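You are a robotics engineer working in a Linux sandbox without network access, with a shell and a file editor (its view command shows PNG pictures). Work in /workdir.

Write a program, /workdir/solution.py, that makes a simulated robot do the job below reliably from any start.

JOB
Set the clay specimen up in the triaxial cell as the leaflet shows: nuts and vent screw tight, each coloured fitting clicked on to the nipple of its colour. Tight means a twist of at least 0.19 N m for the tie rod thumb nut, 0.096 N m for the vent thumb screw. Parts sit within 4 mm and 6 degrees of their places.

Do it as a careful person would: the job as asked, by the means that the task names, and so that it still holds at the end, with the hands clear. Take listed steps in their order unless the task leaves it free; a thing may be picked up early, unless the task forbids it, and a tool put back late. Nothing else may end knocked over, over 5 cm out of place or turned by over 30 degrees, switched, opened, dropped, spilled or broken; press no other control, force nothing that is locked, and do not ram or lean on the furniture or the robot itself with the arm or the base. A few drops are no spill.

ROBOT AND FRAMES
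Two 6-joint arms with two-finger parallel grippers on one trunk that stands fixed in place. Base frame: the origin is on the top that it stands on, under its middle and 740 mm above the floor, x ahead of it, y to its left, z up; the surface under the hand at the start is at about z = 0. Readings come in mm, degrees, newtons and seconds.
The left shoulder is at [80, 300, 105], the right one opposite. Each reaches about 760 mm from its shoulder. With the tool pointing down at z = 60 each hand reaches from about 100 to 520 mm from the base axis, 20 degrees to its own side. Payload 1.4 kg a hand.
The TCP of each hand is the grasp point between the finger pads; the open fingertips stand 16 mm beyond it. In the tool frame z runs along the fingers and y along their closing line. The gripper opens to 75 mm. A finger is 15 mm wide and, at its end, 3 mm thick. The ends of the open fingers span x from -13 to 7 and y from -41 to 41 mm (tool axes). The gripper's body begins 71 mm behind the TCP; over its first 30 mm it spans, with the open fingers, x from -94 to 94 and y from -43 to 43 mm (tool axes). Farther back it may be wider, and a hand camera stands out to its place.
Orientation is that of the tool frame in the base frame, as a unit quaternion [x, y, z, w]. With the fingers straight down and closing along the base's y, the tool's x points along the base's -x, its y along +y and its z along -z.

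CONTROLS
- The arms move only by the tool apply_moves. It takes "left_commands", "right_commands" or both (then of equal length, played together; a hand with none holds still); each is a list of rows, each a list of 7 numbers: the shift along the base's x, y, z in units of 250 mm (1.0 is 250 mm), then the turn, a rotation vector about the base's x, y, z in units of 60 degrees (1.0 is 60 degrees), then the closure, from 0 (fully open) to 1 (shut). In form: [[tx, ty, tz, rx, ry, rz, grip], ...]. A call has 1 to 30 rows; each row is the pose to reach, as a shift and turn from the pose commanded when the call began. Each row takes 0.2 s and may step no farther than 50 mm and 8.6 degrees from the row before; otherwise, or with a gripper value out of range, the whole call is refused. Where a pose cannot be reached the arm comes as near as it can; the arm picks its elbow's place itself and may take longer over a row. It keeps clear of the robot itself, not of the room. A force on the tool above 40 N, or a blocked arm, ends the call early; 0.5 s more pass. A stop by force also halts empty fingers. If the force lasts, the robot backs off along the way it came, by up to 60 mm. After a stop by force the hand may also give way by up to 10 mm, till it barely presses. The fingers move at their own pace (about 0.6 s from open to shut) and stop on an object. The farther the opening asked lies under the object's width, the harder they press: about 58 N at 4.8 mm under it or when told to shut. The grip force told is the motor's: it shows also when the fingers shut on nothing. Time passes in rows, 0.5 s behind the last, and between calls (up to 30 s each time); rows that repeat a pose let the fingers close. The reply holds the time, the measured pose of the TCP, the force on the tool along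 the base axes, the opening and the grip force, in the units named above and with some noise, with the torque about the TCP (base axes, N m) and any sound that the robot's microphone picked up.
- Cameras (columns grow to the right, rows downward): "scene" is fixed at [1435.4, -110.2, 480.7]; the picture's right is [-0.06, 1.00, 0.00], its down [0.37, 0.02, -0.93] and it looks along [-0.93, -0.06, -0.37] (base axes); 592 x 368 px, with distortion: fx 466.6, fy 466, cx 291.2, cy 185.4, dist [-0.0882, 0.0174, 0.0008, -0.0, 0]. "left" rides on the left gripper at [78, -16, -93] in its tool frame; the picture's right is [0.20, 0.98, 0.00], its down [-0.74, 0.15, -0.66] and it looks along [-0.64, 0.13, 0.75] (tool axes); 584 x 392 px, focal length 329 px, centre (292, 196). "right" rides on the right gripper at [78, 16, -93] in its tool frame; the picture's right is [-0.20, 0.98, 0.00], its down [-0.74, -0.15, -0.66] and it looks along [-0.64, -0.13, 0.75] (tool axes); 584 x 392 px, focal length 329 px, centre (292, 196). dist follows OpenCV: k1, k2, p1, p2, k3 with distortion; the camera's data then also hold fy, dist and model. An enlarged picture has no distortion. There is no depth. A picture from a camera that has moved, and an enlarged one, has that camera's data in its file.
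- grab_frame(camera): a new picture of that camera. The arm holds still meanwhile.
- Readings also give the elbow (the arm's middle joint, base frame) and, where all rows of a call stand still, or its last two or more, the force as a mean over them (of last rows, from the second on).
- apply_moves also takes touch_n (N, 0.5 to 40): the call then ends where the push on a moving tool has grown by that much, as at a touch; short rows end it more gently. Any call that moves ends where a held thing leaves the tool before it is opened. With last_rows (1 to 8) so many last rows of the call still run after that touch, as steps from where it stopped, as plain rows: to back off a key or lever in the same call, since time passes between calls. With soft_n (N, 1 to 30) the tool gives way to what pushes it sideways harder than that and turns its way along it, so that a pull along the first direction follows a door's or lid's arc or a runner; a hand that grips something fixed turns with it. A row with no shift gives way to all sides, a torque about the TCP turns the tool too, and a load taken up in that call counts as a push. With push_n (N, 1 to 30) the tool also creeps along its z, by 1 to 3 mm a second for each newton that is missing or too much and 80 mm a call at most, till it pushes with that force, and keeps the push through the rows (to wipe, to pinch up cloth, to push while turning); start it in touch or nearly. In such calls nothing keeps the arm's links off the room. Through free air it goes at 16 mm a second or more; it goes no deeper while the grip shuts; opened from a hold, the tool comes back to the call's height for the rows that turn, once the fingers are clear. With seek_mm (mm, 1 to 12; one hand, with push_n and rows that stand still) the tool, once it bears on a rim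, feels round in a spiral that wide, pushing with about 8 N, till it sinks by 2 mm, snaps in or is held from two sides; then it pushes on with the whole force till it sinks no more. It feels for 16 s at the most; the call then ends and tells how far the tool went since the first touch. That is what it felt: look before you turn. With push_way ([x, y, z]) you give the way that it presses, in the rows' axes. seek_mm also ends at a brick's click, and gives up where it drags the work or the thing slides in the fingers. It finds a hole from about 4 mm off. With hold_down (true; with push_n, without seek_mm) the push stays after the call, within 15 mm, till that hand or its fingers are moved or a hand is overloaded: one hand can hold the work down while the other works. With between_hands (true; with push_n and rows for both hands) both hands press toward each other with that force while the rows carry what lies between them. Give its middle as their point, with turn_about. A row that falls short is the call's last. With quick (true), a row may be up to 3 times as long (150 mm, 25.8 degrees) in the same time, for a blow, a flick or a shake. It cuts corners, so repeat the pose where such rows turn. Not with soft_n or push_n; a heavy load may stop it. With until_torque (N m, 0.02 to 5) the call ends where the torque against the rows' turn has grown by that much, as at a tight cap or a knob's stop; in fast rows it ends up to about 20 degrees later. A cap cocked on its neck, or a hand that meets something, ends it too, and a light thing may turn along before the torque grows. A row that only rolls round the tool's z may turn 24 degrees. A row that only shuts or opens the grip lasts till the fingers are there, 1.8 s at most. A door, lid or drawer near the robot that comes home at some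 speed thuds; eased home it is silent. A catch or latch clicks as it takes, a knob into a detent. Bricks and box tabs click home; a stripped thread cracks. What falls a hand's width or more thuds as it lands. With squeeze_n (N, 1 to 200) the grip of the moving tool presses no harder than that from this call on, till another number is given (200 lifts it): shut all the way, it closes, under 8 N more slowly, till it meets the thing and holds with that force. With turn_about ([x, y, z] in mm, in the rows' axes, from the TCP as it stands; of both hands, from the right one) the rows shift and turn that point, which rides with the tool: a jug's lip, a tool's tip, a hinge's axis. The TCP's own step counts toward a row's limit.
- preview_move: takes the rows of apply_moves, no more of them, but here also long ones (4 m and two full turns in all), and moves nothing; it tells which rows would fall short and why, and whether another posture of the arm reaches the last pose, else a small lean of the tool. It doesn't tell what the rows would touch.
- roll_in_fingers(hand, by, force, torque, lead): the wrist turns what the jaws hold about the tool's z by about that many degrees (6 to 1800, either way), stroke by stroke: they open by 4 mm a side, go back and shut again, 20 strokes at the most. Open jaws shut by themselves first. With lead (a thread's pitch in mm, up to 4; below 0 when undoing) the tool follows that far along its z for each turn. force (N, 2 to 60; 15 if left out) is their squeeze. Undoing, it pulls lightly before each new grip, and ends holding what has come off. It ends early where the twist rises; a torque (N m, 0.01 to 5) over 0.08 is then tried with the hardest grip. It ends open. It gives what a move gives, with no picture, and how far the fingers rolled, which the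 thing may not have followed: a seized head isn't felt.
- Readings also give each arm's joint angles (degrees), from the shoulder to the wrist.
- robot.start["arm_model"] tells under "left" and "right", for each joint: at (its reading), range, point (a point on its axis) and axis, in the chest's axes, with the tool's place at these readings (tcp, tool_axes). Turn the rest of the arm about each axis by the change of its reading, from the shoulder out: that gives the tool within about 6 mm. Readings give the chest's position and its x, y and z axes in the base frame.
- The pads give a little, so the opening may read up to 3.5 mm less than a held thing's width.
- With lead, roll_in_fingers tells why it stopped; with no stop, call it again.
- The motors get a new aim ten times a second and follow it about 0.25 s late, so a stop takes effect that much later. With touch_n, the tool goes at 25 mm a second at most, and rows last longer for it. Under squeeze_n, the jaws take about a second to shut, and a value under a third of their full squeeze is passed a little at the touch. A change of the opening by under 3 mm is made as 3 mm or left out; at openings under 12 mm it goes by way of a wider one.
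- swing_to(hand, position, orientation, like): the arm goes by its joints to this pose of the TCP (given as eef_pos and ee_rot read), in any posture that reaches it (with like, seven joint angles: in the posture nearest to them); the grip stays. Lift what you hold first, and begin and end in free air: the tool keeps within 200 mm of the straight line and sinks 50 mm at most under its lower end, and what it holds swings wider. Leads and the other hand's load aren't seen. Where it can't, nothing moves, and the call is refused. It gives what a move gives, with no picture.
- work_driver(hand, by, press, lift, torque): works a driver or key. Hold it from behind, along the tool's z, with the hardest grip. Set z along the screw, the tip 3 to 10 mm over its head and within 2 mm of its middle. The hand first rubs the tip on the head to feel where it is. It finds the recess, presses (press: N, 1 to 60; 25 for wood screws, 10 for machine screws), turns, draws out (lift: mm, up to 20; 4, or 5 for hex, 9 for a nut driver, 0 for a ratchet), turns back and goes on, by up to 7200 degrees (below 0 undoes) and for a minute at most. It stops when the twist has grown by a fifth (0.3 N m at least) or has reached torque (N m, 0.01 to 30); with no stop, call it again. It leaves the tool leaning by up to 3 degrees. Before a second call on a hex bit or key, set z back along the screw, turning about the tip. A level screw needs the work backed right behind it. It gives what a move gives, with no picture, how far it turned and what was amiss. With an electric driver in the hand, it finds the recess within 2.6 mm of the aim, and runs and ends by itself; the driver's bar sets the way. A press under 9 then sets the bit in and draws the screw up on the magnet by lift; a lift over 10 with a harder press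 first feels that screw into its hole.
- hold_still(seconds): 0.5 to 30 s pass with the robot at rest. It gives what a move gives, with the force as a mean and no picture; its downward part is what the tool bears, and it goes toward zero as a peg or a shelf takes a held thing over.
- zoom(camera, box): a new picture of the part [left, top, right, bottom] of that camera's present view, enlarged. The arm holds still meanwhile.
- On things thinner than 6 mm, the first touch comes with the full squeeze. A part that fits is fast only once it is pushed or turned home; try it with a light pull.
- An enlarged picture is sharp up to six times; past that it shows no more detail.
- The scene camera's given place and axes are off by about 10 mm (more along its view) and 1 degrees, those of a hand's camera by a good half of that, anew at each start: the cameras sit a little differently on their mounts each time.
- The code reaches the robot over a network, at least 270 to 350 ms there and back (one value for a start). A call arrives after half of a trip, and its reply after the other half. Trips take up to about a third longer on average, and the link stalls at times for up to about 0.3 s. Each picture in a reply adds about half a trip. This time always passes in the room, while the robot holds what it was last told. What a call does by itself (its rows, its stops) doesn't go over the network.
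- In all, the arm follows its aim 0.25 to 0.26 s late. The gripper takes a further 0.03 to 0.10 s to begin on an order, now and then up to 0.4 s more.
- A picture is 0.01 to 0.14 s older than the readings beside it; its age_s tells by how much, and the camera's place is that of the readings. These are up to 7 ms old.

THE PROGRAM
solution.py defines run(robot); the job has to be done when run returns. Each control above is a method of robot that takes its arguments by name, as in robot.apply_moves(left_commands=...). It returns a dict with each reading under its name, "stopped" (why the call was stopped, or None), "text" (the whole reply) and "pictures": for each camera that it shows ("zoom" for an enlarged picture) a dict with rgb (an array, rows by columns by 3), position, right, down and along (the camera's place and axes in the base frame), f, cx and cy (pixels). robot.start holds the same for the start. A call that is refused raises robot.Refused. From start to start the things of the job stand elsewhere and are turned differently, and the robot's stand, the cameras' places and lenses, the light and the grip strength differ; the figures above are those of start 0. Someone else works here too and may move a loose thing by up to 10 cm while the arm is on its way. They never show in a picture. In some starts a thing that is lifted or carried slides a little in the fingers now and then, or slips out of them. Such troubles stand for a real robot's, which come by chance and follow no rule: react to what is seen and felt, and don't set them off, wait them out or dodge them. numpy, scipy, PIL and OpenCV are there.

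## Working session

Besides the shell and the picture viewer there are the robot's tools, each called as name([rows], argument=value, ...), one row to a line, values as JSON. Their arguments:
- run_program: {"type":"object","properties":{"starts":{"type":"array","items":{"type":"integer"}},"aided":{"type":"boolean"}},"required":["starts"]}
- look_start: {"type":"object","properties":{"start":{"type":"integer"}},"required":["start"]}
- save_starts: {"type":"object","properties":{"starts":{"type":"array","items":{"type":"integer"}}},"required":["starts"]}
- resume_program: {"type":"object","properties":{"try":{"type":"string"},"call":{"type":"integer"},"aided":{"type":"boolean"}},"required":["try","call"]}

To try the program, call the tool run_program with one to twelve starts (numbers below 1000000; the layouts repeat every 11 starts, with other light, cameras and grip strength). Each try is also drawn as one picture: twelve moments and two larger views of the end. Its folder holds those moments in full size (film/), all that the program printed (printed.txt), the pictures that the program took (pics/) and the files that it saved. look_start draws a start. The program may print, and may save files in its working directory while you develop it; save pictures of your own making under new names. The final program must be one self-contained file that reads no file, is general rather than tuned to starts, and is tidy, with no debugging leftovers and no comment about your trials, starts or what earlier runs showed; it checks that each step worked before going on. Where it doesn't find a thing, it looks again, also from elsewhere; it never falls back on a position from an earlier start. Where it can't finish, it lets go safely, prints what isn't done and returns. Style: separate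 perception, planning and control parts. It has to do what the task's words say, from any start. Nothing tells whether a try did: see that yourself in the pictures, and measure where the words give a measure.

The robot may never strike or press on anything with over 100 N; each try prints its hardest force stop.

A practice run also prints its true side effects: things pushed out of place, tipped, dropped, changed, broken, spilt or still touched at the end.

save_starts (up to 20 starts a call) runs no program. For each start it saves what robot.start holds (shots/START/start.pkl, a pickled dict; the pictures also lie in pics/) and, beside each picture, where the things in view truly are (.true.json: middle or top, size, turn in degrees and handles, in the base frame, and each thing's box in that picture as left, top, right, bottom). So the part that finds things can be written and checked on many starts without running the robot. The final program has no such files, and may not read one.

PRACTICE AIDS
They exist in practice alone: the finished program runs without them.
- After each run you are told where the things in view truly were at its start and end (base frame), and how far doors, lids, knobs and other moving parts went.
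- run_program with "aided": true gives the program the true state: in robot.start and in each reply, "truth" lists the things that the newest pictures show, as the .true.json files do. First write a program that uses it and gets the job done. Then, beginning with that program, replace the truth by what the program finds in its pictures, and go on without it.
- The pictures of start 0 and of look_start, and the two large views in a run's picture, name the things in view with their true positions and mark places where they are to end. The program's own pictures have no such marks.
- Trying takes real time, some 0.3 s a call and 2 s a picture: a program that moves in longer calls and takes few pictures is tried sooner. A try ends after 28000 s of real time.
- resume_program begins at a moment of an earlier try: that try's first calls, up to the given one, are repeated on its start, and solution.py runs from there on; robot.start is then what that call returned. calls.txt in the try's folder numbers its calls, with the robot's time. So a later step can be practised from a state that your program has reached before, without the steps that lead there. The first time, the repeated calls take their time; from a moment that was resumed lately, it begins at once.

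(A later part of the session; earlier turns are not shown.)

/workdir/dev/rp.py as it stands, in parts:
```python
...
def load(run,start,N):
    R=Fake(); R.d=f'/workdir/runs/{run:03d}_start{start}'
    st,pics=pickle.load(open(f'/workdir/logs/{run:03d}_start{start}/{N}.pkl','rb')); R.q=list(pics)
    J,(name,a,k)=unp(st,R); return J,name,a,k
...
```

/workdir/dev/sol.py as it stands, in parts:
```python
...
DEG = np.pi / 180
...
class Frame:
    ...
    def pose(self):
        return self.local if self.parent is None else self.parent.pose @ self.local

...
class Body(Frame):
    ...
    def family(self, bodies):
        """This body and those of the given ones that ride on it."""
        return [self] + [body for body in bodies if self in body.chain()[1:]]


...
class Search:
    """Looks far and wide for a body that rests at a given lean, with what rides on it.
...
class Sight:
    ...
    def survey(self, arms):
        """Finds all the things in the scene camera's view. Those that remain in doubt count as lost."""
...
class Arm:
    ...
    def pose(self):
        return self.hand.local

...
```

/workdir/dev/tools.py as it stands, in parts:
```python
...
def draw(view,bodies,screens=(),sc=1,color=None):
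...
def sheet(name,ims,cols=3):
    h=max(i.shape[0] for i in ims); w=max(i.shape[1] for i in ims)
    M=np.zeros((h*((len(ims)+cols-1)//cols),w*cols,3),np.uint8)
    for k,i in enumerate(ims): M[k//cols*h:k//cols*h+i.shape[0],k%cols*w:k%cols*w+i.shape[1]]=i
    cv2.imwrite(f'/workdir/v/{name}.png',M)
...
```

```bash
cd /workdir; grep -cE "^== [0-9]+ ok" /tmp/d3.txt; grep -vE "^== [0-9]+ ok" /tmp/d3.txt | cut -c1-200 | head -20; echo; cut -c1-260 logs/076_start394/log.txt | head -40; echo; grep -nE '!!!|DROPPED|left the tool' logs/076_start398/log.txt | cut -c1-220
```

```text
49
== 64 FAILED MOVED yellow [405.  80.] cpu165 base[ 457 -116]123 leaf[ 399 -501] rest[ 769 -193]113 tray[178  15]141 head[ 657 -411]167 cham[ 565 -303] spec[ 642 -205] blue[441 135] red[308 193] yell[3
  the head: 135s NONE aside 0.74 az-42 t42 0.81 az-18 t48 0.87 az-12 t48 0.94 az-12 t48 0.98 az-6 t48 0.94 az0 t48 0.86 az0 t48 0.75 az6 t45 0.43 az6 t50 0.16 az48 t42 FAILED
== 76 FAILED MOVED head [ 600. -356.] cpu49 base[443 -80]144 leaf[ 448 -542] rest[ 732 -159]116 tray[195  -7]116 head[ 631 -396]130 cham[ 563 -201] spec[647 -28] blue[475 130] red[388 211] yell[407 16
  running nut 2 down: 0s arcNone !there is no room to turn the nut aside arcNone !there is no room to turn the nut arcNone !there is no room to turn the nut arcNone !there is  FAILED
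== 98 FAILED MOVED specimen [ 589. -272.] cpu46 base[457 -90]123 leaf[ 396 -541] rest[ 708 -250]119 tray[190  13]135 head[ 627 -412]128 cham[ 493 -260] spec[ 573 -205] blue[401  79] red[373 202] yell[
  running the vent screw down: 0s arcNone !there is no room to turn the vent screw aside arcNone !there is no room to turn the vent screw arcNone !there is no room to turn the vent scr FAILED

## find_parts() try0 t0 c0 real0
  survey#1 c12  [] 51s doubtful ['base'] head specimen base yellow red blue chamber
  !!! the cell base is not seen where it should be find_parts>insist 
## find_parts() try1 t0 c12 real293
  survey#2 c26  [] 42s doubtful ['base'] head specimen base yellow red blue chamber
  !!! the cell base is not seen where it should be find_parts>insist 
## find_parts() try2 t38 c26 real393
  call27 t76 left hand out of reach, approached as far as the arm can: row 2 (row 2: joint 4 at its end (1 is at the shoulder); short by 12.0 mm and 0.0 degrees)
  !!! a pose was out of reach find_parts>line>follow>play>play 
## find_parts() try3 t77 c28 real411
  call29 t78 left hand out of reach, approached as far as the arm can: row 1 (row 1: joint 4 at its end (1 is at the shoulder); short by 10.0 mm and 0.0 degrees)
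  !!! a pose was out of reach find_parts>line>follow>play>play 
## find_parts() try4 t80 c30 real412
  call31 t81 left hand out of reach, approached as far as the arm can: row 1 (row 1: joint 4 at its end (1 is at the shoulder); short by 9.0 mm and 0.0 degrees)
  !!! a pose was out of reach find_parts>line>follow>play>play 
## find_parts() try5 t83 c32 real414
  call33 t84 left hand out of reach, approached as far as the arm can: row 1 (row 1: joint 4 at its end (1 is at the shoulder); short by 10.0 mm and 0.0 degrees)
  !!! a pose was out of reach find_parts>line>follow>play>play 
  at r[ 349.1 -298.4  296.9] miss[-0.8  1.6  1.9] c36 w75.0 
  at l[263.7 502.6 297. ] miss[-1.3 -2.5  2. ] c38 w75.0 
## end t93 c38 real420 cpu94

137:  !!! the disc slipped out of the fingers pile_disc>pile>install>put_on_pile>stack>settle>steer>play>play>pause>feel_load 
161:  !!! the cell is not seen where it should be pile_disc>pile>install>put_on_pile>stack>insist 
163:  call409 t667 stopped in row 8 (right hand): the held thing left the tool
178:  !!! the cell is not seen where it should be pile_disc>pile>install>put_on_pile>stack>insist 
185:  !!! a pose was out of reach pile_disc>pile>install>put_on_pile>stack>settle>steer>play>play 
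216:  !!! a pose was out of reach pile_disc>pile>install>put_on_pile>stack>settle>steer>play>play 
223:  !!! the cell is not seen where it should be pile_disc>pile>install>put_on_pile>stack>insist 
224:  call534 t899 stopped in row 7 (right hand): the held thing left the tool
226:  call537 t904 stopped in row 6 (right hand): the held thing left the tool
```

```bash
cd /workdir; for s in 391 392 393 395 396 397 399 400 401; do echo == $s; grep -E '!!!|DROPPED|left the tool|HANDY|access r' logs/076_start$s/log.txt | cut -c1-150 | uniq | head -14; done
```

```text
== 391
  access right red 0.99
  access right blue 0.97
  access right yellow 0.97
  DROPPED specimen from [462.8   4.7  98.2]
  !!! the specimen slipped out of the fingers pile>install>put_on_pile>stack>go>travel>follow>play>feel_load 
  HANDY
== 392
  access right red 0.67
  access right blue 0.99
  access right yellow 0.94
  !!! the yellow has slid far in the fingers connect>check_hold 
  access right yellow 0.94
  call217 t361 stopped in row 6 (right hand): the held thing left the tool
  !!! the chamber slipped out of the fingers park>stand>go>travel>follow>play>play>pause>feel_load 
  DROPPED chamber from [ 431.5 -267.2   42.7]
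  !!! the chamber slipped out of the fingers park>stand>go>travel>follow>play>feel_load 
  call300 t496 stopped in row 28 (right hand): the held thing left the tool
  !!! the pad slipped out of the fingers park_pad>park>stand>go>travel>follow>play>play>pause>feel_load 
  DROPPED specimen from [516.5  41.3  38.9]
  !!! the specimen slipped out of the fingers pile>install>put_on_pile>stack>go>travel>follow>play>feel_load 
  HANDY
== 393
  access right red 0.26
  access right blue 0.57
  access right yellow 0.79
  DROPPED chamber from [ 498.7 -277.3   39.6]
  !!! the chamber slipped out of the fingers park>stand>go>travel>follow>play>feel_load 
  DROPPED specimen from [ 491.6 -232.2   28.3]
  !!! the specimen slipped out of the fingers park_specimen>park>stand>go>travel>follow>play>feel_load 
== 395
  access right red 0.57
  access right blue 0.79
  access right yellow 0.80
  call218 t379 stopped in row 7 (right hand): the held thing left the tool
  !!! the ram slipped out of the fingers park_pad>swing_rest>bring>fetch>pick>pick>pick>line>follow>play>play>pause>feel_load 
  !!! the disc rest is not seen where it should be park_pad>swing_rest>insist 
  DROPPED specimen from [ 617.8 -110.4   38.1]
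  !!! the specimen slipped out of the fingers pile>install>put_on_pile>stack>go>travel>follow>play>feel_load 
== 396
  access right red 0.64
  access right blue 0.94
  access right yellow 0.78
  DROPPED chamber from [ 421.2 -260.    70.9]
  !!! the chamber slipped out of the fingers park>stand>go>travel>follow>play>feel_load 
  !!! the chamber is not to be seen anywhere park>fetch>find_again 
== 397
  access right red 0.85
  access right blue 0.95
  access right yellow 0.99
  call152 t280 stopped in row 7 (right hand): the held thing left the tool
  !!! the yellow slipped out of the fingers connect>go>travel>follow>play>play>pause>feel_load 
  access right yellow 0.99
  HANDY
  !!! the yellow could not be gripped connect>bring>fetch 
  access right yellow 0.99
  HANDY
  !!! the yellow could not be gripped connect>bring>fetch 
  access right yellow 0.99
  HANDY
  !!! the yellow could not be gripped connect>bring>fetch 
== 399
  access right red 0.99
  access right blue 0.92
  access right yellow 1.00
  DROPPED specimen from [ 659.1 -155.7   56.6]
  !!! the specimen slipped out of the fingers pile>install>put_on_pile>stack>go>travel>follow>play>feel_load 
  HANDY
  DROPPED chamber from [443.4  59.9 115.6]
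  !!! the chamber slipped out of the fingers set_chamber>install>put_chamber>go>travel>follow>play>feel_load 
  !!! the chamber is not to be seen anywhere set_chamber>install>put_chamber>bring>fetch>find_again 
== 400
  access right red 0.87
  access right blue 0.92
  access right yellow 0.99
  DROPPED specimen from [ 578.6 -115.5   40.6]
  !!! the specimen slipped out of the fingers pile>install>put_on_pile>stack>go>travel>follow>play>feel_load 
  HANDY
  DROPPED head from [ 606.4 -310.3   53.2]
  !!! the head slipped out of the fingers set_head>install>put_head>start_on>go>travel>follow>play>feel_load 
== 401
  access right red 0.81
  access right blue 0.97
  access right yellow 0.99
  DROPPED specimen from [541.3  17.3  40.1]
  !!! the specimen slipped out of the fingers pile>install>put_on_pile>stack>go>travel>follow>play>feel_load 
  call587 t918 stopped in row 10 (right hand): the held thing left the tool
  !!! the chamber slipped out of the fingers set_chamber>install>put_chamber>go>travel>follow>play>play>pause>feel_load 
  !!! the chamber is not to be seen anywhere set_chamber>install>put_chamber>bring>fetch>find_again 
```

```bash
cd /workdir; cat src/d_sight.py
```

```text
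# =====================================================================================
# Perception: taking pictures and keeping the model of the scene in line with them
# =====================================================================================
TABLE_AREA = ((50, -700), (950, 350))
ARM_FEET = [Body('arm foot', SHAPES['arm foot'], Pose(None, (60, y, 0))) for y in (300, -300)]
STANDING = spread((2.5, 2.5, 0.3), 0)
IN_FINGERS = spread((1.2, 0.4, 2), (1.5, 3.5, 1.5))


class Sight:
    """The cameras, and the bodies that they have shown."""

    def __init__(self, robot):
        self.robot, self.bodies = robot, []
        self.lens = robot.start['pictures']
        self.camera = Frame(camera_pose(self.lens['scene']))

    def enlarged(self, camera, frame, point, half):
        """A picture of what lies within about `half` millimetres of a point."""
        lens, seen = self.lens[camera], frame.pose.inverse()(point)
        size, slope = np.array(lens['rgb'].shape[1::-1]), seen[:2] / seen[2]
        middle = slope * (1 + lens.get('dist', [0])[0] * slope @ slope) * lens['f'] + (lens['cx'], lens['cy'])
        reach = size * np.clip(lens['f'] * half / seen[2] / size[0], 1 / 14, 0.499)
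        middle = np.clip(middle, reach, size - reach)
        return self.robot.zoom(camera=camera, box=[*(middle - reach), *(middle + reach)])['pictures']['zoom']

    def scene_view(self, point, half, screens=()):
        return View(self.enlarged('scene', self.camera, point, half), Frame(self.camera.pose), screens)

    def hand_view(self, arm, point=None, half=None, screens=()):
        picture = (self.robot.grab_frame(camera=arm.side)['pictures'][arm.side] if point is None
                   else self.enlarged(arm.side, arm.camera, point, half))
        return View(picture, arm.camera, [*arm.fingers, *screens])

    def panorama(self, arms):
        """The scene camera's view, put together from enlarged pictures."""
        height, width = self.lens['scene']['rgb'].shape[:2]
        boxes = [np.multiply((x, y, x + 1 / 3, y + 1 / 3), (width, height) * 2)
                 for y in (0.163, 0.435, 0.666) for x in (0, 0.222, 0.444, 0.666)]
        tiles = [self.robot.zoom(camera='scene', box=box.tolist())['pictures']['zoom'] for box in boxes]
        screens = [part for arm in arms for part in (arm.palm, *arm.fingers, *arm.links)]
        return self.with_table(View(stitch(tiles), self.camera, screens))

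    def with_table(self, view):
        """Gives a view the table's colour, against which the other colours are judged."""
        points = grid(np.arange(60, 800, 18), np.arange(-420, 250, 18), 0)
        points = points[(points[:, 0] > 300) & (points[:, 1] < 100) | bool(self.bodies)]
        view.table = view.commonest(points[view.sees(points, self.bodies)])
        return view

    def survey(self, arms):
        """Finds all the things in the scene camera's view. Those that remain in doubt count as lost."""
        self.bodies.clear()
        self.camera.local = given = camera_pose(self.lens['scene'])
        view = self.panorama(arms)
        for name, rise in (('head', 15), ('specimen', 8), ('base', 8), ('rest', 3), ('tray', 3), ('leaflet', 0),
                           ('yellow', 0), ('red', 0), ('blue', 0), ('chamber', 0)):
            body = Body(name, SHAPES[name], Pose())
            family = [body] + [Body(part, SHAPES[part], Pose(None, at), body) for part, at in CARRIED.get(name, ())]
            body.lost = Search([view], family, self.known()).run(*TABLE_AREA, rise) <= FOUND
            self.bodies += family
            if rise:
                self.level(view, given)
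        for body in self.bodies:
            if body.lost:
                body.lost = Search([view], body.family(self.bodies), self.known()).run(*TABLE_AREA, 2) <= FOUND
        self.centre_on_trunk(view)
        self.level(view, given)

    def known(self):
        """The bodies whose places are known."""
        return [body for body in self.bodies + ARM_FEET if not body.strayed]

    def landmarks(self):
        """The bodies whose places and edges are known well enough to place a camera by."""
        return [body for body in self.bodies if body.name != 'leaflet' and not body.strayed]

    def centre_on_trunk(self, view):
        """Finds the foot of the robot's trunk and shifts the scene so that it is at the origin."""
        trunk, found = Body('trunk', SHAPES['trunk'], Pose()), []
        for side in range(-48, 49, 12):
            trunk.place(Pose(None, (0, side, 0)))
            fit = Fit([(view, [trunk])], {trunk: spread((15, 15, 0), 0)}, self.bodies)
            found.append((fit.scan(trunk, spread((15, 6, 0), 0)).refine().support()[0], trunk.pose))
        trunk.place(max(found, key=lambda pair: pair[0])[1])
        self.bodies.append(trunk)
        for frame in [self.camera] + [body for body in self.bodies if body.parent is None]:
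            frame.local = frame.local.shifted(-trunk.pose.pos)

    def level(self, view, given):
        """Fits the scene camera's place and the things' places so that they all stand on the table."""
        roots = [body for body in self.bodies if body.parent is None and body.name != 'trunk']
        found = {frame: frame.local for frame in (self.camera, *roots)}
        self.camera.local = given
        for body in roots:
            body.local = upright(body.pose.pos * (1, 1, 0), body.pose.yaw)
        free = {body: spread((80, 80, 0.05), (0, 0, 8 * body.shape.turns)) for body in roots}
        fit = Fit([(view, self.landmarks())], {self.camera: spread((10, 10, 16), 0.8), **free}, self.bodies)
        for frame, local in found.items():
            frame.local = local
        fit.refine((3, 2))

    @staticmethod
    def learn_mount(arm, views):
        """Finds from the fingers how the hand's camera sits on its mount; tells whether they fitted."""
        given, found = camera_mount(arm.side), []
        for seed, along in enumerate((0, 12, -12, 24, -24, 6, -6, 18, -18, 32, -32)):
            arm.camera.local = given
            fit = Fit([(view, arm.fingers) for view in views], {arm.camera: spread((5, 5, 11), 0.7)})
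            arm.camera.local = given @ Pose(None, (0, 0, along))
            fit.scan(arm.camera, spread(5 + seed / 3, 0.7), 1000, seed).refine((8, 5, 3, 2, 2))
            found.append((fit.support()[0], arm.camera.local))
            if found[-1][0] > 0.85:
                break
        support, arm.camera.local = max(found, key=lambda pair: pair[0])
        return support > 0.58

    def learn_arm(self, arm, shots):
        """Finds the arm's errors from the things seen, and gives the number of shots that fitted.

        A shot is a view with the joints' readings and their play.
        """
        now, fitted = (arm.joints, arm.slack), 0
        for view, arm.joints, arm.slack in shots:
            for seed in range(4):
                arm.forget()
                doubt = 1.5 * arm.model.doubt(arm.joints, arm.factors) + spread(1.5, 0.3)
                fit = Fit([(view, self.landmarks())], {arm.hand: 9 * doubt}, self.bodies)
                if fit.scan(arm.hand, doubt, 1500, seed).refine((8, 5, 3, 2, 2)).support()[0] > 0.68:
                    arm.model.learn(arm.joints, arm.factors, arm.pose, fit.information - fit.stiffness)
                    fitted += 1
                    break
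        arm.joints, arm.slack = now
        arm.forget()
        return fitted

    def near(self, point, reach):
        return [body for body in self.bodies if body.name not in ('leaflet', 'trunk')
                and norm(body.middle - point) < body.shape.extent + reach]

    @staticmethod
    def best_fit(sights, free, scans, screens, judge):
        """Fits, and scans wider and wider until the judge finds enough of the edges."""
        start, best = {frame: frame.local for frame in free}, (-1.0, None, None)
        for seed, widen in enumerate((1, 3, 8)):
            for frame, local in start.items():
                frame.local = local
            fit = Fit(sights, {frame: doubt * (widen if frame in scans else 1) for frame, doubt in free.items()}, screens)
            for frame in scans:
                fit.scan(frame, free[frame] * widen, 1200, seed)
            merit = judge(fit.refine((6, 4, 3, 2, 2))) - 0.04 * seed
            best = max(best, (merit, fit, {frame: frame.local for frame in free}), key=lambda tried: tried[0])
            if best[0] > 0.62:
                break
        merit, fit, found = best
        for frame, local in (found if merit > 0.4 else start).items():
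            frame.local = local
        return merit

    def in_hand(self, arm):
        """Corrects the load's place in the fingers. Glass does not show well enough against the room for that."""
        if arm.load.shape.opaque:
            body = arm.load
            most = body.shape.bounds[1][2] - HOLDS[body.name].low
            view = self.hand_view(arm, body.middle - most / 3 * UP, 1.5 * body.shape.extent + 8 + most / 2)
            drops = [(drop, 2.5) for drop in np.arange(5, most + 2, 4.5)]
            self.track(arm, view, [(0, 2), (0, 2), (0, 4), *drops, (0, 7)], self.near(body.middle, 120))

    @staticmethod
    def track(arm, view, guesses, screens):
        """Fits the load in a view of its own hand's camera. A guess is a way that it has slid down, and a spread.

        Lines of the room can pass for a small part's edges, so a slide is believed only where it fits
        clearly better, and most readily one that goes down.
        """
        start, found = arm.grasp.local, [(0.4, arm.grasp.local)]
        for seed, (drop, slide) in enumerate([(0, 0), *guesses]):
            arm.grasp.local = start.shifted(-drop * arm.pose.rot[2])
            doubt = IN_FINGERS + spread((slide / 5 + drop / 20, 0, slide), (0, slide + drop / 6, 0))
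            fit = Fit([(view, [arm.load])], {arm.grasp: doubt}, screens)
            if slide:
                fit.scan(arm.grasp, doubt, 1200, seed)
            share = fit.refine((6, 4, 3, 2, 2)).support()[0]
            across, _, up, _, pitch, _ = start.step_to(arm.grasp.local)
            unlikely = 0.02 * abs(across) + 0.035 * max(up, 0) + 0.025 * np.sqrt(max(-up, 0)) + 0.4 * abs(pitch)
            if abs(up + drop) < 2 + 2 * slide:
                found.append((share - unlikely, arm.grasp.local))
            if max(merit for merit, _ in found) > 0.9 - 0.075 * min(seed, 2):
                break
        arm.grasp.local = max(found, key=lambda pair: pair[0])[1]

    def look(self, arm, point, half, target=None, doubt=STANDING, eye=None):
        """Corrects the hand's frame, its load and the things near a point; tells whether they fitted.

        `doubt` is that of the target's place. `eye` is the other arm, if its camera sees the point too.
        """
        arm.forget()
        things, hand = self.near(point, 1.3 * half), [arm.palm]
        close, scene = self.hand_view(arm, point, half), self.scene_view(point, max(1.5 * half, 105), hand)
        sights = [(close, things), (scene, things + arm.fingers)]
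        free = {arm.hand: arm.model.doubt(arm.joints, arm.factors) + spread(2.5, 0.3), scene.frame: spread(0.5, 0.03)}
        if eye:
            sights.append((self.hand_view(eye, point, max(1.3 * half, 105), hand), things + arm.fingers))
            free[eye.hand] = spread(0.5, 0.06)
        for root in {body.chain()[-1] for body in things} - {arm.hand}:
            free[root] = level_spread(root, (0.8, 0.8, 0), 0.4)
        scans = [arm.hand]
        if arm.load:
            free[arm.grasp] = spread((1.2, 0.25, 1.2), (0.9, 2.9, 0.9))
            if not arm.load.shape.opaque:
                scans.append(arm.grasp)
            elif close.shows(arm.load.middle):
                self.track(arm, close, [(0, 1.5)], things)
        if target:
            free[target] = doubt
            scans.append(target)
        main, height = close if close.shows(point) else scene, arm.pose.pos[2]

        def judge(fit):
            if abs(arm.pose.pos[2] - height) > 8:
                return 0.0
            if target:
                share, count = fit.support(target, main)
                return share * min(1, count / 20)
            return min(fit.support(view=main)[0], fit.support(arm.load)[0] + 0.1 if arm.load else 1)

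        merit = self.best_fit(sights, free, scans, self.bodies, judge)
        for mover in filter(None, (arm, eye)):
            mover.believe()
        if merit > 0.5 and target and target.name == 'head':
            return turn_to_holes(target, (0, 120, 240), (close, scene), things) == 0
        return merit > 0.5

    def place_hand(self, arm):
        """Corrects the hand's frame by all that its camera shows, and gives that view."""
        arm.forget()
        view, things = self.hand_view(arm), self.landmarks()
        doubt = arm.model.doubt(arm.joints, arm.factors) + spread(2.5, 0.3)
        self.best_fit([(view, things)], {arm.hand: doubt}, [arm.hand], things, lambda fit: fit.support()[0])
        arm.believe()
        return view

    def follow_boards(self, views):
        """Moves the rest and the tray to where they clearly fit better, as a falling part may have pushed them."""
        for board in [body for body in self.landmarks() if body.name in ('rest', 'tray')]:
            start, doubt = board.local, spread((7, 7, 0), (0, 0, 3))
            sights = [(view, board.family(self.landmarks())) for view in views]
            as_known = Fit(sights, {board: doubt / 50}, self.known()).refine((3, 2)).support()[0]
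            as_pushed = Fit(sights, {board: 4 * doubt}, self.known()).scan(board, doubt, 1000).refine().support()[0]
            if as_pushed < as_known + 0.08:
                board.local = start

    def search(self, arm, body, area, arms):
        """Looks for a lost body between two corners. Puts it where it is likely to be and gives that place's merit."""
        views = [self.with_table(self.place_hand(arm)), self.panorama(arms)]
        views = [view for view in views if view.table is not None]
        self.follow_boards(views)
        family, others, parent, before = body.family(self.bodies), self.known(), body.parent, body.pose
        hints = [pose for pose in (before, body.home.pose) if pose.lean < 5 * DEG and pose.pos[2] > 3]
        body.attach(None)
        found = [(Search(views, family, others, lean).run(*area, hints=() if lean else hints) - 0.03 * bool(lean), body.pose)
                 for lean in (0, *LEANS.get(body.name, ()))]
        merit, pose = max(found, key=lambda pair: pair[0])
        body.lost = merit <= FOUND
        body.place(pose if merit > LIKELY else before)
        if body.footprint[2] > 3:
            gaps = {other: other.shape.gap(other.pose.inverse()([body.footprint]), 12)
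                    for other in others if other.name in FLAT_TOP}
            body.attach(min(gaps, key=gaps.get) if min(gaps.values()) < 12 else parent)
        return merit
```

```bash
cd /workdir; cat dev/rp.py dev/pv.py; ls runs/076_start394 runs/076_start394/pics | head -40
```

```text
"""offline replay of a logged look: job,res,views=replay(run,start,N)"""
import os; os.environ['OMP_NUM_THREADS']='1'
import sys,io; sys.path.insert(0,'/workdir/dev')
from tools import *
import sol
class Fake:
    class Refused(Exception): pass
    def __init__(s): s.q=[]
    def zoom(s,**k):
        n,p=s.q.pop(0)
        import glob
        fs=sorted(glob.glob(s.d+'/pics/*.png'),key=lambda f:int(os.path.basename(f).split('_')[0]))[3:]
        calls=[int(l.split()[0]) for l in open(s.d+'/calls.txt') if l.split()[-1] in('zoom','grab_frame')]
        if len(fs)!=len(calls): print('count mismatch',len(fs),len(calls))
        return {'pictures':{c:dict(d,rgb=cv2.imread(fs[calls.index(n)])[:,:,::-1].copy()) for c,d in p.items()}}
    grab_frame=zoom
def unp(b,R):
    class U(pickle.Unpickler):
        def persistent_load(s,i):
            if i[0]=='robot': return R
            if i[0]=='img': return np.zeros(i[1],np.uint8)
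            return getattr(sol,i[0])[i[1]]
    return U(io.BytesIO(b)).load()
def load(run,start,N):
    R=Fake(); R.d=f'/workdir/runs/{run:03d}_start{start}'
    st,pics=pickle.load(open(f'/workdir/logs/{run:03d}_start{start}/{N}.pkl','rb')); R.q=list(pics)
    J,(name,a,k)=unp(st,R); return J,name,a,k
def step(run,start,c):
    return unp(open(f'/workdir/logs/{run:03d}_start{start}/step{c}.pkl','rb').read(),Fake())[0]
LAST={}
_bf=Sight.best_fit
def bf(sights,free,*a):
    m=_bf(sights,free,*a); LAST.update(sights=sights,merit=m,free=free); return m
Sight.best_fit=staticmethod(bf)
def six(a,b): return f'{np.round(b.pos-a.pos,1)}{np.round(turn_of(b.rot@a.rot.T)/DEG,1)}'
def replay(run,start,N,show=True):
    J,name,a,k=load(run,start,N); arm=a[0]; h=arm.pose; g=arm.load and arm.held
    r=getattr(J.sight,name)(*a,**k)
    o=f'{start}#{N} {name} {LAST.get("merit",0):.2f} hand{six(h,arm.pose)}'
    if g: o+=f' grasp{np.round(arm.pose.rot@(arm.held.pos-g.pos),1)}{np.round(arm.pose.rot@turn_of(arm.held.rot@g.rot.T)/DEG,1)} net{np.round(turn_of(arm.held.rot@aim(0,0).T@aim(0,0))/DEG*0+arm.load.pose.lean,1)}'
    print(o)
    return J,[draw(v,b,J.sight.bodies) for v,b in LAST['sights']] if show else None
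"""pv.py run start N... : raw pictures of logged looks, small sheet"""
import sys; sys.path.insert(0,'/workdir/dev')
from rp import *
run,start=map(int,sys.argv[1:3]); ims=[]
for N in map(int,sys.argv[3:]):
    J,name,a,k=load(run,start,N); R=J.sight.robot
    for _ in range(min(len(R.q),3)):
        for c,p in R.zoom()['pictures'].items():
            im=cv2.resize(p['rgb'][:,:,::-1],(480,316),interpolation=cv2.INTER_AREA); cv2.putText(im,f'{N} {name}',(3,14),0,.5,(0,0,255),1); ims.append(im)
sheet('a',ims,3)
runs/076_start394:
calls.txt
film
film.png
pics
printed.txt
solution.py

runs/076_start394/pics:
000_left.json
000_left.png
000_right.json
000_right.png
000_scene.json
000_scene.png
001_zoom.json
001_zoom.png
002_zoom.json
002_zoom.png
003_zoom.json
003_zoom.png
004_zoom.json
004_zoom.png
005_zoom.json
005_zoom.png
006_zoom.json
006_zoom.png
007_zoom.json
007_zoom.png
008_zoom.json
008_zoom.png
009_zoom.json
009_zoom.png
010_zoom.json
010_zoom.png
011_zoom.json
011_zoom.png
013_zoom.json
013_zoom.png
017_zoom.json
```

```bash
cd /workdir; cat src/d_fit.py
```

```text
# =====================================================================================
# Perception: fitting the models' edges to pictures
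# =====================================================================================
PIXEL_OFFSET, PIXEL_NOISE, PIXEL_BIAS = 0.5, 0.4, 0.2
EDGE_ERROR = 0.12  # millimetres by which a model's edge may be off
TONES = np.array([(1, 0, 1 / 3), (-1, -1, 1 / 3), (0, 1, 1 / 3)])  # from logarithms of red, green and blue to COLOURS
LIKELY, FOUND, SURE = 0.3, 0.48, 0.68  # the merits from which a search is followed up, believed and ended


class View:
    """A picture without distortion and the frame (right, down, along) of its camera."""

    def __init__(self, picture, frame, screens=(), table=None):
        self.rgb = np.asarray(picture['rgb'])
        self.focal = float(picture['f'])
        self.centre = np.array([picture['cx'], picture['cy']], float) - PIXEL_OFFSET
        self.size = np.array(self.rgb.shape[1::-1])
        self.frame = frame
        self.smooth = cv2.GaussianBlur(self.rgb.astype(np.float32), (0, 0), 0.7)
        self.screens, self.table = list(screens), table
        self.maps = {}

    def project(self, points):
        seen = self.frame.pose.inverse()(points)
        return seen[..., :2] / np.maximum(seen[..., 2:], 1e-3) * self.focal + self.centre

    def scale(self, point):
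        """Pixels to the millimetre at a point."""
        return self.focal / max(self.frame.pose.inverse()(point)[2], 20)

    def on_level(self, pixel, height):
        """The point at a given height that a pixel shows."""
        pose = self.frame.pose
        ray = pose.rot @ np.r_[(np.asarray(pixel) - self.centre) / self.focal, 1]
        return pose.pos + ray * (height - pose.pos[2]) / ray[2]

    def sample(self, pixels):
        pixels = pixels.astype(np.float32)
        return cv2.remap(self.smooth, pixels[..., 0], pixels[..., 1], cv2.INTER_LINEAR,
                         borderMode=cv2.BORDER_REPLICATE)

    def shows(self, points, border=0):
        pixels = self.project(points)
        ahead = (points - self.frame.pose.pos) @ self.frame.pose.axis > 20
        return ahead & ((pixels >= border) & (pixels <= self.size - 1 - border)).all(axis=-1)

    def sees(self, points, screens, own=None):
        """Which points neither these bodies nor the robot hide."""
        eye, seen = self.frame.pose.pos, np.ones(len(points), bool)
        ways = (points - eye) / np.linalg.norm(points - eye, axis=1, keepdims=True)
        for screen in {*screens, *self.screens}:
            back = screen.pose.inverse()
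            middle = screen.pose(screen.shape.middle) - eye
            near = seen & (middle @ middle - (ways @ middle) ** 2 < (screen.shape.extent + 3) ** 2)
            if near.any():
                grow = 2.0 if screen in self.screens and screen is not own else -0.25
                seen[near] = ~screen.shape.hides(back(eye), back(points[near]), grow)
        return seen

    def commonest(self, points):
        """The colour that most of these points have, or None if they are out of view."""
        if not self.shows(points).any():
            return None
        colours = self.sample(self.project(points[self.shows(points)])[None])[0]
        tones = np.log(colours + 8) @ TONES / (1, 1, 6)
        alike = np.linalg.norm(tones - tones[:, None], axis=2) < 0.045
        return np.median(colours[alike[alike.sum(axis=1).argmax()]], axis=0)

    def likeness(self, colour, points):
        """How well (0 to 1) the picture has a named colour at each point."""
        wanted = np.array(COLOURS[colour], float)
        hue, strength = unit(wanted[:2] + 1e-6), norm(wanted[:2])
        axes = np.array([(*hue, 0), (hue[1], -hue[0], 0), (0, 0, 1)]).T / (
            (0.05, 0.04, 0.2) + strength * np.array((0.3, 0.14, 0.3)))
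        column, row, inside = self.cells(self.size, self.project(points))
        miss = (np.log((self.smooth[row, column] + 8) / (self.table + 8)) @ TONES - wanted) @ axes
        return np.exp(-(miss ** 2).sum(axis=-1) / 2) * inside

    @cached_property
    def slants(self):
        """For eight directions, how clearly an edge runs that way at each pixel."""
        image = cv2.GaussianBlur(self.smooth, (0, 0), 0.7)
        across, down = (cv2.Sobel(image, cv2.CV_32F, *order) / 8 for order in ((1, 0), (0, 1)))
        xx, yy, xy = (across ** 2).sum(axis=2), (down ** 2).sum(axis=2), (across * down).sum(axis=2)
        steep = np.sqrt(xx + yy) + 1e-3
        clear = np.clip((steep - 1) / (steep + 4), 0, 1)
        return [(clear * ((xx * np.sin(a) ** 2 + yy * np.cos(a) ** 2 - xy * np.sin(2 * a)) / steep ** 2) ** 4)
                .astype(np.float16) for a in np.arange(8, dtype=np.float32) * np.pi / 8]

    def edge_map(self, blur):
        """The slants, blurred, as far as they stand out from their surroundings."""
        blur = 1.5 ** max(0, round(np.log(max(blur, 1e-3)) / np.log(1.5)))
        if blur not in self.maps:
            shrink, layers = min(1, 2.25 / blur), []
            width = 2 * int((4 * blur + 3) * shrink) + 1
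            for slant in self.slants:
                small = cv2.resize(slant.astype(np.float32), None, fx=shrink, fy=shrink, interpolation=cv2.INTER_AREA)
                near = cv2.GaussianBlur(small, (0, 0), blur * shrink)
                layers.append(((near - cv2.blur(near, (width, width))) * max(1, blur / 2)).astype(np.float16))
            self.maps[blur] = np.stack(layers)
        return self.maps[blur]

    def on_edges(self, pixels, ahead, blur):
        """How clearly an edge runs from each pixel towards the one just ahead of it."""
        along = ahead - pixels
        slant = np.rint(np.arctan2(along[..., 1], along[..., 0]) * 8 / np.pi).astype(int) % 8
        layers = self.edge_map(blur)
        column, row, inside = self.cells(layers.shape[:0:-1], pixels)
        return layers[slant, row, column].astype(np.float32) * inside

    def cells(self, size, pixels):
        """The pixels' columns and rows in a map of the picture of this size, and which lie within it."""
        column, row = np.moveaxis(np.floor((np.clip(pixels, -9, 9999) + 0.5) * size / self.size).astype(np.int32), -1, 0)
        inside = (column >= 0) & (row >= 0) & (column < size[0]) & (row < size[1])
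        return column * inside, row * inside, inside


def stitch(tiles):
    """One picture from enlarged ones of a camera that stands still."""
    focal = float(np.mean([tile['f'] for tile in tiles]))
    ends = [(np.array([(0, 0), tile['rgb'].shape[1::-1]]) - (tile['cx'], tile['cy'])) / tile['f'] for tile in tiles]
    low, high = focal * np.min(ends, axis=(0, 1)), focal * np.max(ends, axis=(0, 1))
    size, total = tuple((high - low).astype(int).tolist()), 1e-6
    for tile in tiles:
        scale = focal / tile['f']
        shift = -low - PIXEL_OFFSET - scale * (np.array([tile['cx'], tile['cy']]) - PIXEL_OFFSET)
        inward = np.outer(*(np.minimum(np.arange(n), np.arange(n)[::-1]) for n in tile['rgb'].shape[:2]))
        layers = np.dstack([tile['rgb'] * inward[..., None], inward]).astype(np.float32)
        total = total + cv2.warpAffine(layers, np.c_[scale * np.eye(2), shift], size)
    return dict(rgb=(total[..., :3] / total[..., 3:]).clip(0, 255).astype(np.uint8), f=focal, cx=-low[0], cy=-low[1])


def camera_pose(picture):
    axes = np.array([picture['right'], picture['down'], picture['along']], float).T
    return Pose(Rotation.from_matrix(axes).as_matrix(), picture['position'])


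class Edges:
    """The points on a body's edges that a view should show, and the edges found near them."""

    def __init__(self, view, body, screens, spacing=4.0):
        self.view, self.body = view, body
        eye, pose = view.frame.pose.pos, body.pose
        local, tangents, numbers = body.shape.edge_points(pose.inverse()(eye), view.focal, spacing)
        points = pose(local)
        pixels = view.project(points)
        along = (view.project(pose(local + 0.1 * tangents)) - pixels)
        length = np.linalg.norm(along, axis=1)
        keep = view.shows(points, 3) & (length > 1e-6)
        keep[keep] = view.sees(points[keep], [body, *screens], body)
        self.local, self.tangents = local[keep], tangents[keep]
        self.pixels, self.numbers = pixels[keep], numbers[keep]
        self.scale = view.scale(points[keep].mean(axis=0)) if keep.any() else 1.0
        self.along = along[keep] / length[keep, None]
        self.normals = self.along[:, ::-1] * (1, -1)
        self.reach = self.offsets = self.strength = None

    def __len__(self):
        return len(self.local)

    def search(self, reach):
        """Finds the three best steps in colour across each edge point."""
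        self.reach = reach
        steps = np.arange(-reach - 1.5, reach + 1.6, 0.5)
        across = self.pixels[:, None] + steps[None, :, None] * self.normals[:, None]
        profile = sum(self.view.sample(across + k * self.along[:, None]) for k in (-1.3, 0, 1.3)) / 3
        slope = np.linalg.norm(profile[:, 2:] - profile[:, :-2], axis=2)
        left, middle, right = slope[:, :-2], slope[:, 1:-1], slope[:, 2:]
        peaks = np.where((middle >= left) & (middle > right), middle, 0)
        place = steps[2:-2] + 0.25 * (left - right) / np.minimum(left - 2 * middle + right, -1e-6)
        best = np.argsort(-peaks, axis=1)[:, :3]
        self.strength = np.take_along_axis(peaks, best, 1)
        self.offsets = np.where(self.strength > 0, np.take_along_axis(place, best, 1), 99)

    def misfit(self, width):
        """Each point's distance from its likeliest edge, and the trust in that edge."""
        moved = ((self.view.project(self.body.pose(self.local)) - self.pixels) * self.normals).sum(axis=1)
        gaps = self.offsets - moved[:, None]
        clear = np.clip((self.strength - 2.0) / 6.0, 0, 1)
        rank = np.sqrt(self.strength / np.maximum(self.strength.max(axis=1, keepdims=True), 1e-6))
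        trust = clear * rank / (1 + (gaps / width) ** 2) ** 2
        pick = trust.argmax(axis=1)[:, None]
        return np.take_along_axis(gaps, pick, 1)[:, 0], np.take_along_axis(trust, pick, 1)[:, 0]

    def sense(self, frame):
        """1 if the body rides on the frame, -1 if the camera does, 0 if both or neither do."""
        return (frame in self.body.chain()) - (frame in self.view.frame.chain())

    def slopes(self, frame):
        """How the points move across their edges, in pixels, as a frame is nudged."""
        if not self.sense(frame):
            return 0.0
        return self.sense(frame) * pixel_slopes(self.view, self.body.pose(self.local), self.normals, frame.pose)

    def moved(self, frame, steps, local):
        """The pixels at which points of the body show after each of the frame's nudges."""
        points = (frame.pose.inverse() @ self.body.pose)(local)
        turns = Rotation.from_rotvec(steps[:, 3:]).as_matrix()
        if self.sense(frame) > 0:
            points = points @ turns.transpose(0, 2, 1) + steps[:, None, :3]
        else:
            points = (points - steps[:, None, :3]) @ turns
        return self.view.project(frame.pose(points))

    def rate(self, frame, steps, blur):
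        """For each nudge of the frame, how well the points then lie on edges, summed."""
        pixels = self.moved(frame, steps, self.local)
        return self.view.on_edges(pixels, self.moved(frame, steps, self.local + 0.1 * self.tangents), blur).sum(axis=1)


def pixel_slopes(view, points, normals, pose):
    camera = view.frame.pose
    seen = camera.inverse()(points)
    inward = -(normals * seen[:, :2]).sum(axis=1) / seen[:, 2]
    pull = (np.c_[normals, inward] * (view.focal / seen[:, 2:])) @ camera.rot.T
    return np.c_[pull @ pose.rot, np.cross(points - pose.pos, pull) @ pose.rot]


def spread(shift, turn):
    """A covariance from standard deviations in millimetres and degrees (0 holds an axis)."""
    sigma = np.r_[np.broadcast_to(shift, 3), np.broadcast_to(turn, 3) * DEG]
    return np.diag(np.maximum(sigma, 1e-6) ** 2)


def level_spread(body, shift, turn):
    """The covariance, in a body's own axes, of its place on a level top and of its turn about the vertical."""
    if not body.tipped:
        return spread(shift, (0, 0, turn * body.shape.turns))
    back = np.kron(np.eye(2), body.pose.rot.T)
    return back @ (spread(shift, (0, 0, 3 * turn * (body.pose.lean < 150 * DEG))) + spread(0.1, 0.3)) @ back.T


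class Fit:
    """Moves the free frames until the bodies' edges lie on the edges in the views.

    `sights` pairs each view with the bodies to look for in it. `free` gives for each frame
    that may move the covariance of its present pose. `screens` are things that may hide edges.
    """

    def __init__(self, sights, free, screens=()):
        self.sights, self.frames, self.screens = sights, list(free), list(screens)
        self.priors = [frame.local for frame in self.frames]
        self.stiffness = np.zeros((6 * len(free),) * 2)
        for i, covariance in enumerate(free.values()):
            self.stiffness[6 * i:6 * i + 6, 6 * i:6 * i + 6] = np.linalg.inv(covariance)
        self.information = self.stiffness
        self.edges = []

    def gather(self, spacing=4.0):
        found = [Edges(view, body, [*bodies, *self.screens], spacing)
                 for view, bodies in self.sights for body in bodies]
        self.edges = [edges for edges in found if len(edges)]

    def slopes(self, edges):
        rows = np.zeros((len(edges), 6 * len(self.frames)))
        for i, frame in enumerate(self.frames):
            rows[:, 6 * i:6 * i + 6] = edges.slopes(frame)
        return rows

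    def drift(self):
        return np.concatenate([prior.step_to(frame.local) for prior, frame in zip(self.priors, self.frames)])

    def apply(self, step):
        for i, frame in enumerate(self.frames):
            frame.local = frame.local.nudged(step[6 * i:6 * i + 6])

    def improve(self, share):
        information, pull = self.stiffness.copy(), -self.stiffness @ self.drift()
        for edges in self.edges:
            gaps, trust = edges.misfit(share * edges.reach)
            rows = self.slopes(edges)
            # Points on one edge share the model's error, so a long edge counts for less per point.
            crowd = np.bincount(edges.numbers, trust)[edges.numbers]
            shared = EDGE_ERROR * edges.scale
            weight = trust / (PIXEL_NOISE ** 2 + (shared ** 2 + PIXEL_BIAS ** 2) * crowd / 4)
            information += rows.T @ (rows * weight[:, None])
            pull += rows.T @ (weight * gaps)
        self.information = information
        self.apply(np.linalg.solve(information, pull))

    def refine(self, reaches=(6, 4, 2.5, 2)):
        """Draws the edges in from the given distances in pixels, or more in a much enlarged view."""
        for reach in reaches:
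            self.gather()
            for edges in self.edges:
                edges.search(reach * max(1, edges.scale / 4))
            for share in (0.9, 0.65, 0.5):
                self.improve(share)
        return self

    def scan(self, frame, covariance, tries=500, seed=0):
        """Moves a frame to the best of many poses drawn about its present one."""
        chance, root = np.random.default_rng(seed), np.linalg.cholesky(covariance)
        self.gather(spacing=9)
        movers = [edges for edges in self.edges if edges.sense(frame)]
        wander = [np.sqrt(((edges.slopes(frame) @ root) ** 2).sum(axis=1).mean()) for edges in movers]
        best, size = np.zeros((1, 6)), 1.0
        while movers and size * max(wander) > 1.0:
            draws = np.vstack([best, np.resize(best, (tries, 6)) + size * chance.normal(size=(tries, 6))])
            rates = sum(edges.rate(frame, draws @ root.T, size * far / 5) for edges, far in zip(movers, wander))
            best, size = draws[np.argsort(-rates)[:int(4 + 16 * size)]], size / 2
        frame.local = frame.local.nudged(root @ best[0])
        return self

    def support(self, body=None, view=None):
        """The share of the expected edge points that were found, and their number."""
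        hits = [edges.misfit(0.75 * edges.reach)[1] > 0.25 for edges in self.edges
                if body in (None, edges.body) and view in (None, edges.view)]
        hits = np.concatenate(hits) if hits else np.zeros(0)
        return float(hits.sum() / max(len(hits), 1)), int(hits.sum())


class Search:
    """Looks far and wide for a body that rests at a given lean, with what rides on it.

    Colours say where it may be; the edges decide between the likeliest places.
    """

    def __init__(self, views, family, others, lean=0):
        self.views, self.family, self.others, self.body = views, family, others, family[0]
        self.rest, self.turns = resting(self.body.shape, lean), bool(self.body.shape.blocks) or 0 < lean < 180
        self.patches, self.chance = {}, np.random.default_rng(0)
        for member in family:
            for colour, points in member.shape.patches:
                self.patches.setdefault(colour, []).extend((self.rest @ self.body.pose.inverse() @ member.pose)(points))

    @staticmethod
    def spots(points, places, yaws):
        cos, sin, (x, y, z) = np.cos(yaws)[:, None], np.sin(yaws)[:, None], np.transpose(points)
        return np.stack([cos * x - sin * y, sin * x + cos * y, 0 * cos + z], axis=-1) + places[:, None, :3]

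    def colours(self, view, places):
        """How well (0 to 1) all the colours fit at each place (x, y, z, yaw)."""
        rates = np.ones(len(places))
        for colour, points in self.patches.items():
            points = self.spots(points, places, places[:, 3])
            likeness = view.likeness(colour, points)
            likely = likeness > 0.15
            behind = 1.5 * points[likely] - 0.5 * view.frame.pose.pos
            alike = [other for other in self.others if colour in dict(other.shape.patches)]
            likeness[likely] *= view.sees(points[likely], self.others) * (0.4 + 0.6 * view.sees(behind, alike))
            rates *= (0.03 + likeness.mean(axis=1)) ** (1 / len(self.patches))
        return rates

    def outline(self, view, places, slack):
        """How well a round body's edges fit at each place, give or take `slack` millimetres."""
        ways, shape, rates = view.frame.pose.pos - places[:, :3], self.body.shape, np.zeros(len(places))
        far, high = np.median(np.hypot(ways[:, 0], ways[:, 1])), np.median(ways[:, 2])
        facing = np.arctan2(ways[:, 1], ways[:, 0])
        yaws = places[:, 3] if self.turns else facing
        sides = np.rint(wrap(facing - yaws) / (20 * DEG)) * 20 * DEG
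        for side in np.unique(sides):
            eye, these = self.rest.inverse()(far * heading(side) + high * UP), sides == side
            points, tangents, _ = shape.edge_points(eye, norm(eye), shape.extent / 5)
            shown = ~shape.hides(eye, points, -0.25)
            pixels, ahead = (view.project(self.spots(self.rest(local[shown]), places[these], yaws[these]))
                             for local in (points, points + 0.1 * tangents))
            rates[these] = view.on_edges(pixels, ahead, slack * view.focal / norm(eye) / 2).mean(axis=1)
        return rates

    def rate(self, places, slack=0.0):
        """How well the body fits at each place, in the view where it fits best."""
        rates = np.array([np.concatenate([self.colours(view, places[first:first + 5000])
                                          for first in range(0, len(places), 5000)]) for view in self.views])
        for view, rate in zip(self.views * (slack > 0 and self.body.name not in CARRIED and self.body.name != 'head'), rates):
            likely = rate >= 0.4 * rate.max()
            rate[~likely] = 0
            rate[likely] *= 0.05 + self.outline(view, places[likely], slack).clip(0)
        return rates.max(axis=0)

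    def grounded(self, places):
        """The places with the height of the table, or of the highest flat top there."""
        places[:, 2] = 0
        for other in self.others:
            if other.name in FLAT_TOP and not self.body.shape.blocks:
                top = other.pose.pos[2] + FLAT_TOP[other.name]
                over = other.shape.distance(other.pose.inverse()(places[:, :3] * (1, 1, 0) + (top - 1) * UP)) < 0
                places[over, 2] = places[over, 2].clip(top)
        return places

    def candidates(self, low, high, count):
        size, lever = 15.0 if self.body.shape.turns else 5.0, 0.7 * self.body.shape.extent
        tries = int(np.clip(np.prod(np.subtract(high, low)) / size ** 2 * (12 if self.turns else 1.5), 3000, 50000))
        places = self.chance.uniform((*low, 0, 0), (*high, 0, 2 * np.pi * self.turns), (tries, 4))
        for share, kept in ((1, 20), (1, 12), (0.6, 6), (0.3, 3), (0.15, 1)):
            rates = self.rate(self.grounded(places), size * share + 1)
            places, best = places[np.argsort(-rates)[:3000]], []
            while len(places) and len(best) < kept * count:
                best.append(places[0])
                away = np.c_[places[:, :2] - places[0, :2], wrap(places[:, 3] - places[0, 3]) * lever]
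                places = places[np.linalg.norm(away, axis=1) > 8 + 1.5 * size]
            noise = self.chance.normal(size=(60 * len(best), 4)) * (size, size, 0, size / lever * self.turns)
            places = np.vstack([best, np.resize(best, noise.shape) + share * noise])
        return np.array(best)

    def clashes(self):
        """Whether the body reaches well into another."""
        shape, pose = self.body.shape, self.body.pose
        return any(other.shape.gap((other.pose.inverse() @ pose)(shape.skin), 0) < -7 for other in self.others
                   if shape.opaque or other.shape.blocks)

    def merit(self, fit):
        place, (share, count) = self.body.pose @ self.rest.inverse(), fit.support()
        enough = 0.35 * self.body.shape.extent * min(view.scale(self.body.middle) for view in self.views)
        return share * min(1, count / enough) * np.sqrt(self.rate(np.array([[*place.pos, place.yaw]]))[0])

    def verify(self, place, rise, hinted=False):
        body, turns = self.body, self.turns
        reach = 2 if hinted else max(10, body.shape.extent / 12)
        body.place(upright(place[:3], place[3]) @ self.rest)
        fit = Fit([(view, self.family) for view in self.views],
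                  {body: level_spread(body, (50, 50, rise), 5 * turns)}, self.others)
        fit.scan(body, level_spread(body, (reach, reach, 0), 3 * turns), 800)
        fit.refine((8, 6, 4, 3, 2) if rise > 2 else (5, 3, 2))
        return self.merit(fit) if hinted or not self.clashes() else 0.0, body.local

    def propped(self, level, end, pitch):
        """Fits a lying body as if it were raised by an angle about one of its ends, as on the edge of another thing."""
        body, doubt = self.body, spread((4, 8, 8), (6, 5, 0))
        crosswise = unit(np.cross(level.axis, UP)) * (-1 if end else 1)
        body.place(level.turned(pitch * DEG * crosswise, level(end * body.shape.bounds[1][2] * UP)))
        fit = Fit([(view, [body]) for view in self.views], {body: 4 * doubt}, self.others)
        fit.scan(body, doubt, 1000).refine((6, 4, 3, 2))
        skin = body.pose(body.shape.skin)
        rests = skin[:, 2].min() > -3 and any(other.shape.gap(other.pose.inverse()(skin), 9) < 7 for other in self.others)
        return self.merit(fit) - 0.05 if rests and not self.clashes() else 0.0, body.local

    def run(self, low, high, rise=0.0, hints=()):
        """Puts the body in the best place between two corners or in a hinted pose, and gives its merit (0 to 1).

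        `rise` is how far from the table the cameras' errors may make it seem.
        """
        found = [(0.0, self.body.local)] + [self.verify((*hint.pos, hint.yaw), 0.5, True) for hint in hints]
        for count in (6, 12, 16):
            places = self.candidates(low, high, count)
            rates = self.rate(places, 3)
            found += [self.verify(place, rise) for place in places[rates >= 0.5 * rates.max()]]
            merit, self.body.local = max(found, key=lambda pair: pair[0])
            if merit > SURE:
                break
        if self.body.tipped and self.body.shape.extent > 35 and LIKELY < merit <= SURE:
            level = self.body.pose
            found += [self.propped(level, end, pitch) for end, pitch in grid((0, 1), (8, 18))]
            merit, self.body.local = max(found, key=lambda pair: pair[0])
        if self.body.name == 'head':
            turn_to_holes(self.body, range(360), self.views, self.others)
        return merit


def turn_to_holes(head, turns, views, screens):
    """Turns the head by the angle that puts its holes on the darkest spots of its face, and gives that angle."""
    poses = [head.pose.turned(turn * DEG * UP, head.pose.pos) for turn in turns]
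    holes = np.array([pose(np.c_[[*RODS, VENT_HOLE], np.full(4, HEAD_THICK + 0.1)]) for pose in poses]).reshape(-1, 3)
    darkness = 0.0
    for view in views:
        inner, outer = (np.log(view.sample(view.project(holes[:, None] + ring(radius, 0))).sum(axis=2) + 24)
                        for radius in (1.2, 8))
        seen = view.shows(holes, 3) & view.sees(holes, [head, *screens])
        darkness += np.where(seen, (np.percentile(outer, 30, axis=1) - inner.mean(axis=1)).clip(0, 0.7), 0.06)
    best = darkness.reshape(-1, 4).sum(axis=1).argmax()
    head.place(poses[best])
    return turns[best]
```

```bash
cd /workdir/dev; cat tools.py | head -50; cat > t1.py <<'EOF'
from rp import *
J,name,a,k=load(76,394,1)
S=J.sight
pan=S.panorama
V=[]
def p(arms):
    v=pan(arms); V.append(v); return v
S.panorama=p
r0=Search.run
def run(s,*a,**k):
    m=r0(s,*a,**k); b=s.family[0] if hasattr(s,'family') else None; print(b and b.name,round(m,2),b and np.round(b.pose.pos),b and round(b.pose.yaw/DEG)); return m
Search.run=run
S.survey(*a)
sheet('a',[draw(V[0],S.bodies,S.bodies)],1)
EOF
timeout 500 python3 t1.py
```

```text
import sys; sys.path.insert(0,'/workdir/dev')
from sol import *
import pickle, json
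np.set_printoptions(precision=2,suppress=True,linewidth=170)
def draw(view,bodies,screens=(),sc=1,color=None):
    im=cv2.resize(view.rgb[:,:,::-1].copy(),None,fx=sc,fy=sc,interpolation=cv2.INTER_CUBIC)
    for b in bodies:
        e=Edges(view,b,[*bodies,*screens],4)
        if not len(e): continue
        e.search(2); g,t=e.misfit(1.5)
        for p,k in zip(e.pixels,t):
            p=((p+.5)*sc-.5).round().astype(int)
            cv2.circle(im,tuple(p.tolist()),1 if sc>1 else 0,color or ((255,0,255) if k>.25 else (0,0,255)),-1)
    return im
def sheet(name,ims,cols=3):
    h=max(i.shape[0] for i in ims); w=max(i.shape[1] for i in ims)
    M=np.zeros((h*((len(ims)+cols-1)//cols),w*cols,3),np.uint8)
    for k,i in enumerate(ims): M[k//cols*h:k//cols*h+i.shape[0],k%cols*w:k%cols*w+i.shape[1]]=i
    cv2.imwrite(f'/workdir/v/{name}.png',M)
def loadlog(run):
    import glob
    d=glob.glob(f'/workdir/runs/{run:03d}_*')[0]
    L=pickle.load(open(d+'/log.pkl','rb'))
    for l in L: l['pic']['rgb']=cv2.imread(f"{d}/{l['name']}.png")[:,:,::-1].copy()
    return {l['name']:l for l in L},d
def shift_search(view,bodies,reach,screens=(),blur=2.0):
    g=cv2.GaussianBlur(view.rgb.astype(np.float32),(0,0),1.0)
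    gx,gy=cv2.Sobel(g,cv2.CV_32F,1,0)/8,cv2.Sobel(g,cv2.CV_32F,0,1)/8
    mag=np.sqrt((gx**2+gy**2).sum(2))
    maps=[]
    for k in range(8):
        a=k*np.pi/8; d=np.linalg.norm(gx*np.cos(a)+gy*np.sin(a),axis=2)
        m=(d/(mag+1e-3))**8*np.clip((mag-2)/10,0,1)
        m=cv2.GaussianBlur(m,(0,0),blur); m-=cv2.GaussianBlur(m,(0,0),4*blur)
        maps.append(np.pad(m,reach))
    S=np.zeros((2*reach+1,)*2,np.float32)
    for b in bodies:
        e=Edges(view,b,[*bodies,*screens],5)
        for p,n in zip(e.pixels.round().astype(int),e.normals):
            S+=maps[int(round(np.arctan2(n[1],n[0])/np.pi*8))%8][p[1]:p[1]+2*reach+1,p[0]:p[0]+2*reach+1]
    i=np.unravel_index(S.argmax(),S.shape)
    return np.array([i[1]-reach,i[0]-reach]),S.max()
head 0.6 [ 657. -391.    2.] 137
specimen 0.81 [636. -72.  -1.] 0
base 0.47 [ 395. -124.    0.] 144
rest 0.84 [ 756. -227.    1.] 129
tray 0.67 [202.  38.   1.] 116
leaflet 0.81 [ 473. -543.   -0.] 138
yellow 0.88 [454. 157.  -0.] 0
red 0.75 [343. 173.   0.] 0
blue 0.78 [411. 116.  -0.] 0
chamber 0.67 [ 505. -282.   -0.] 0
base 0.48 [ 395. -125.   -1.] 144
```

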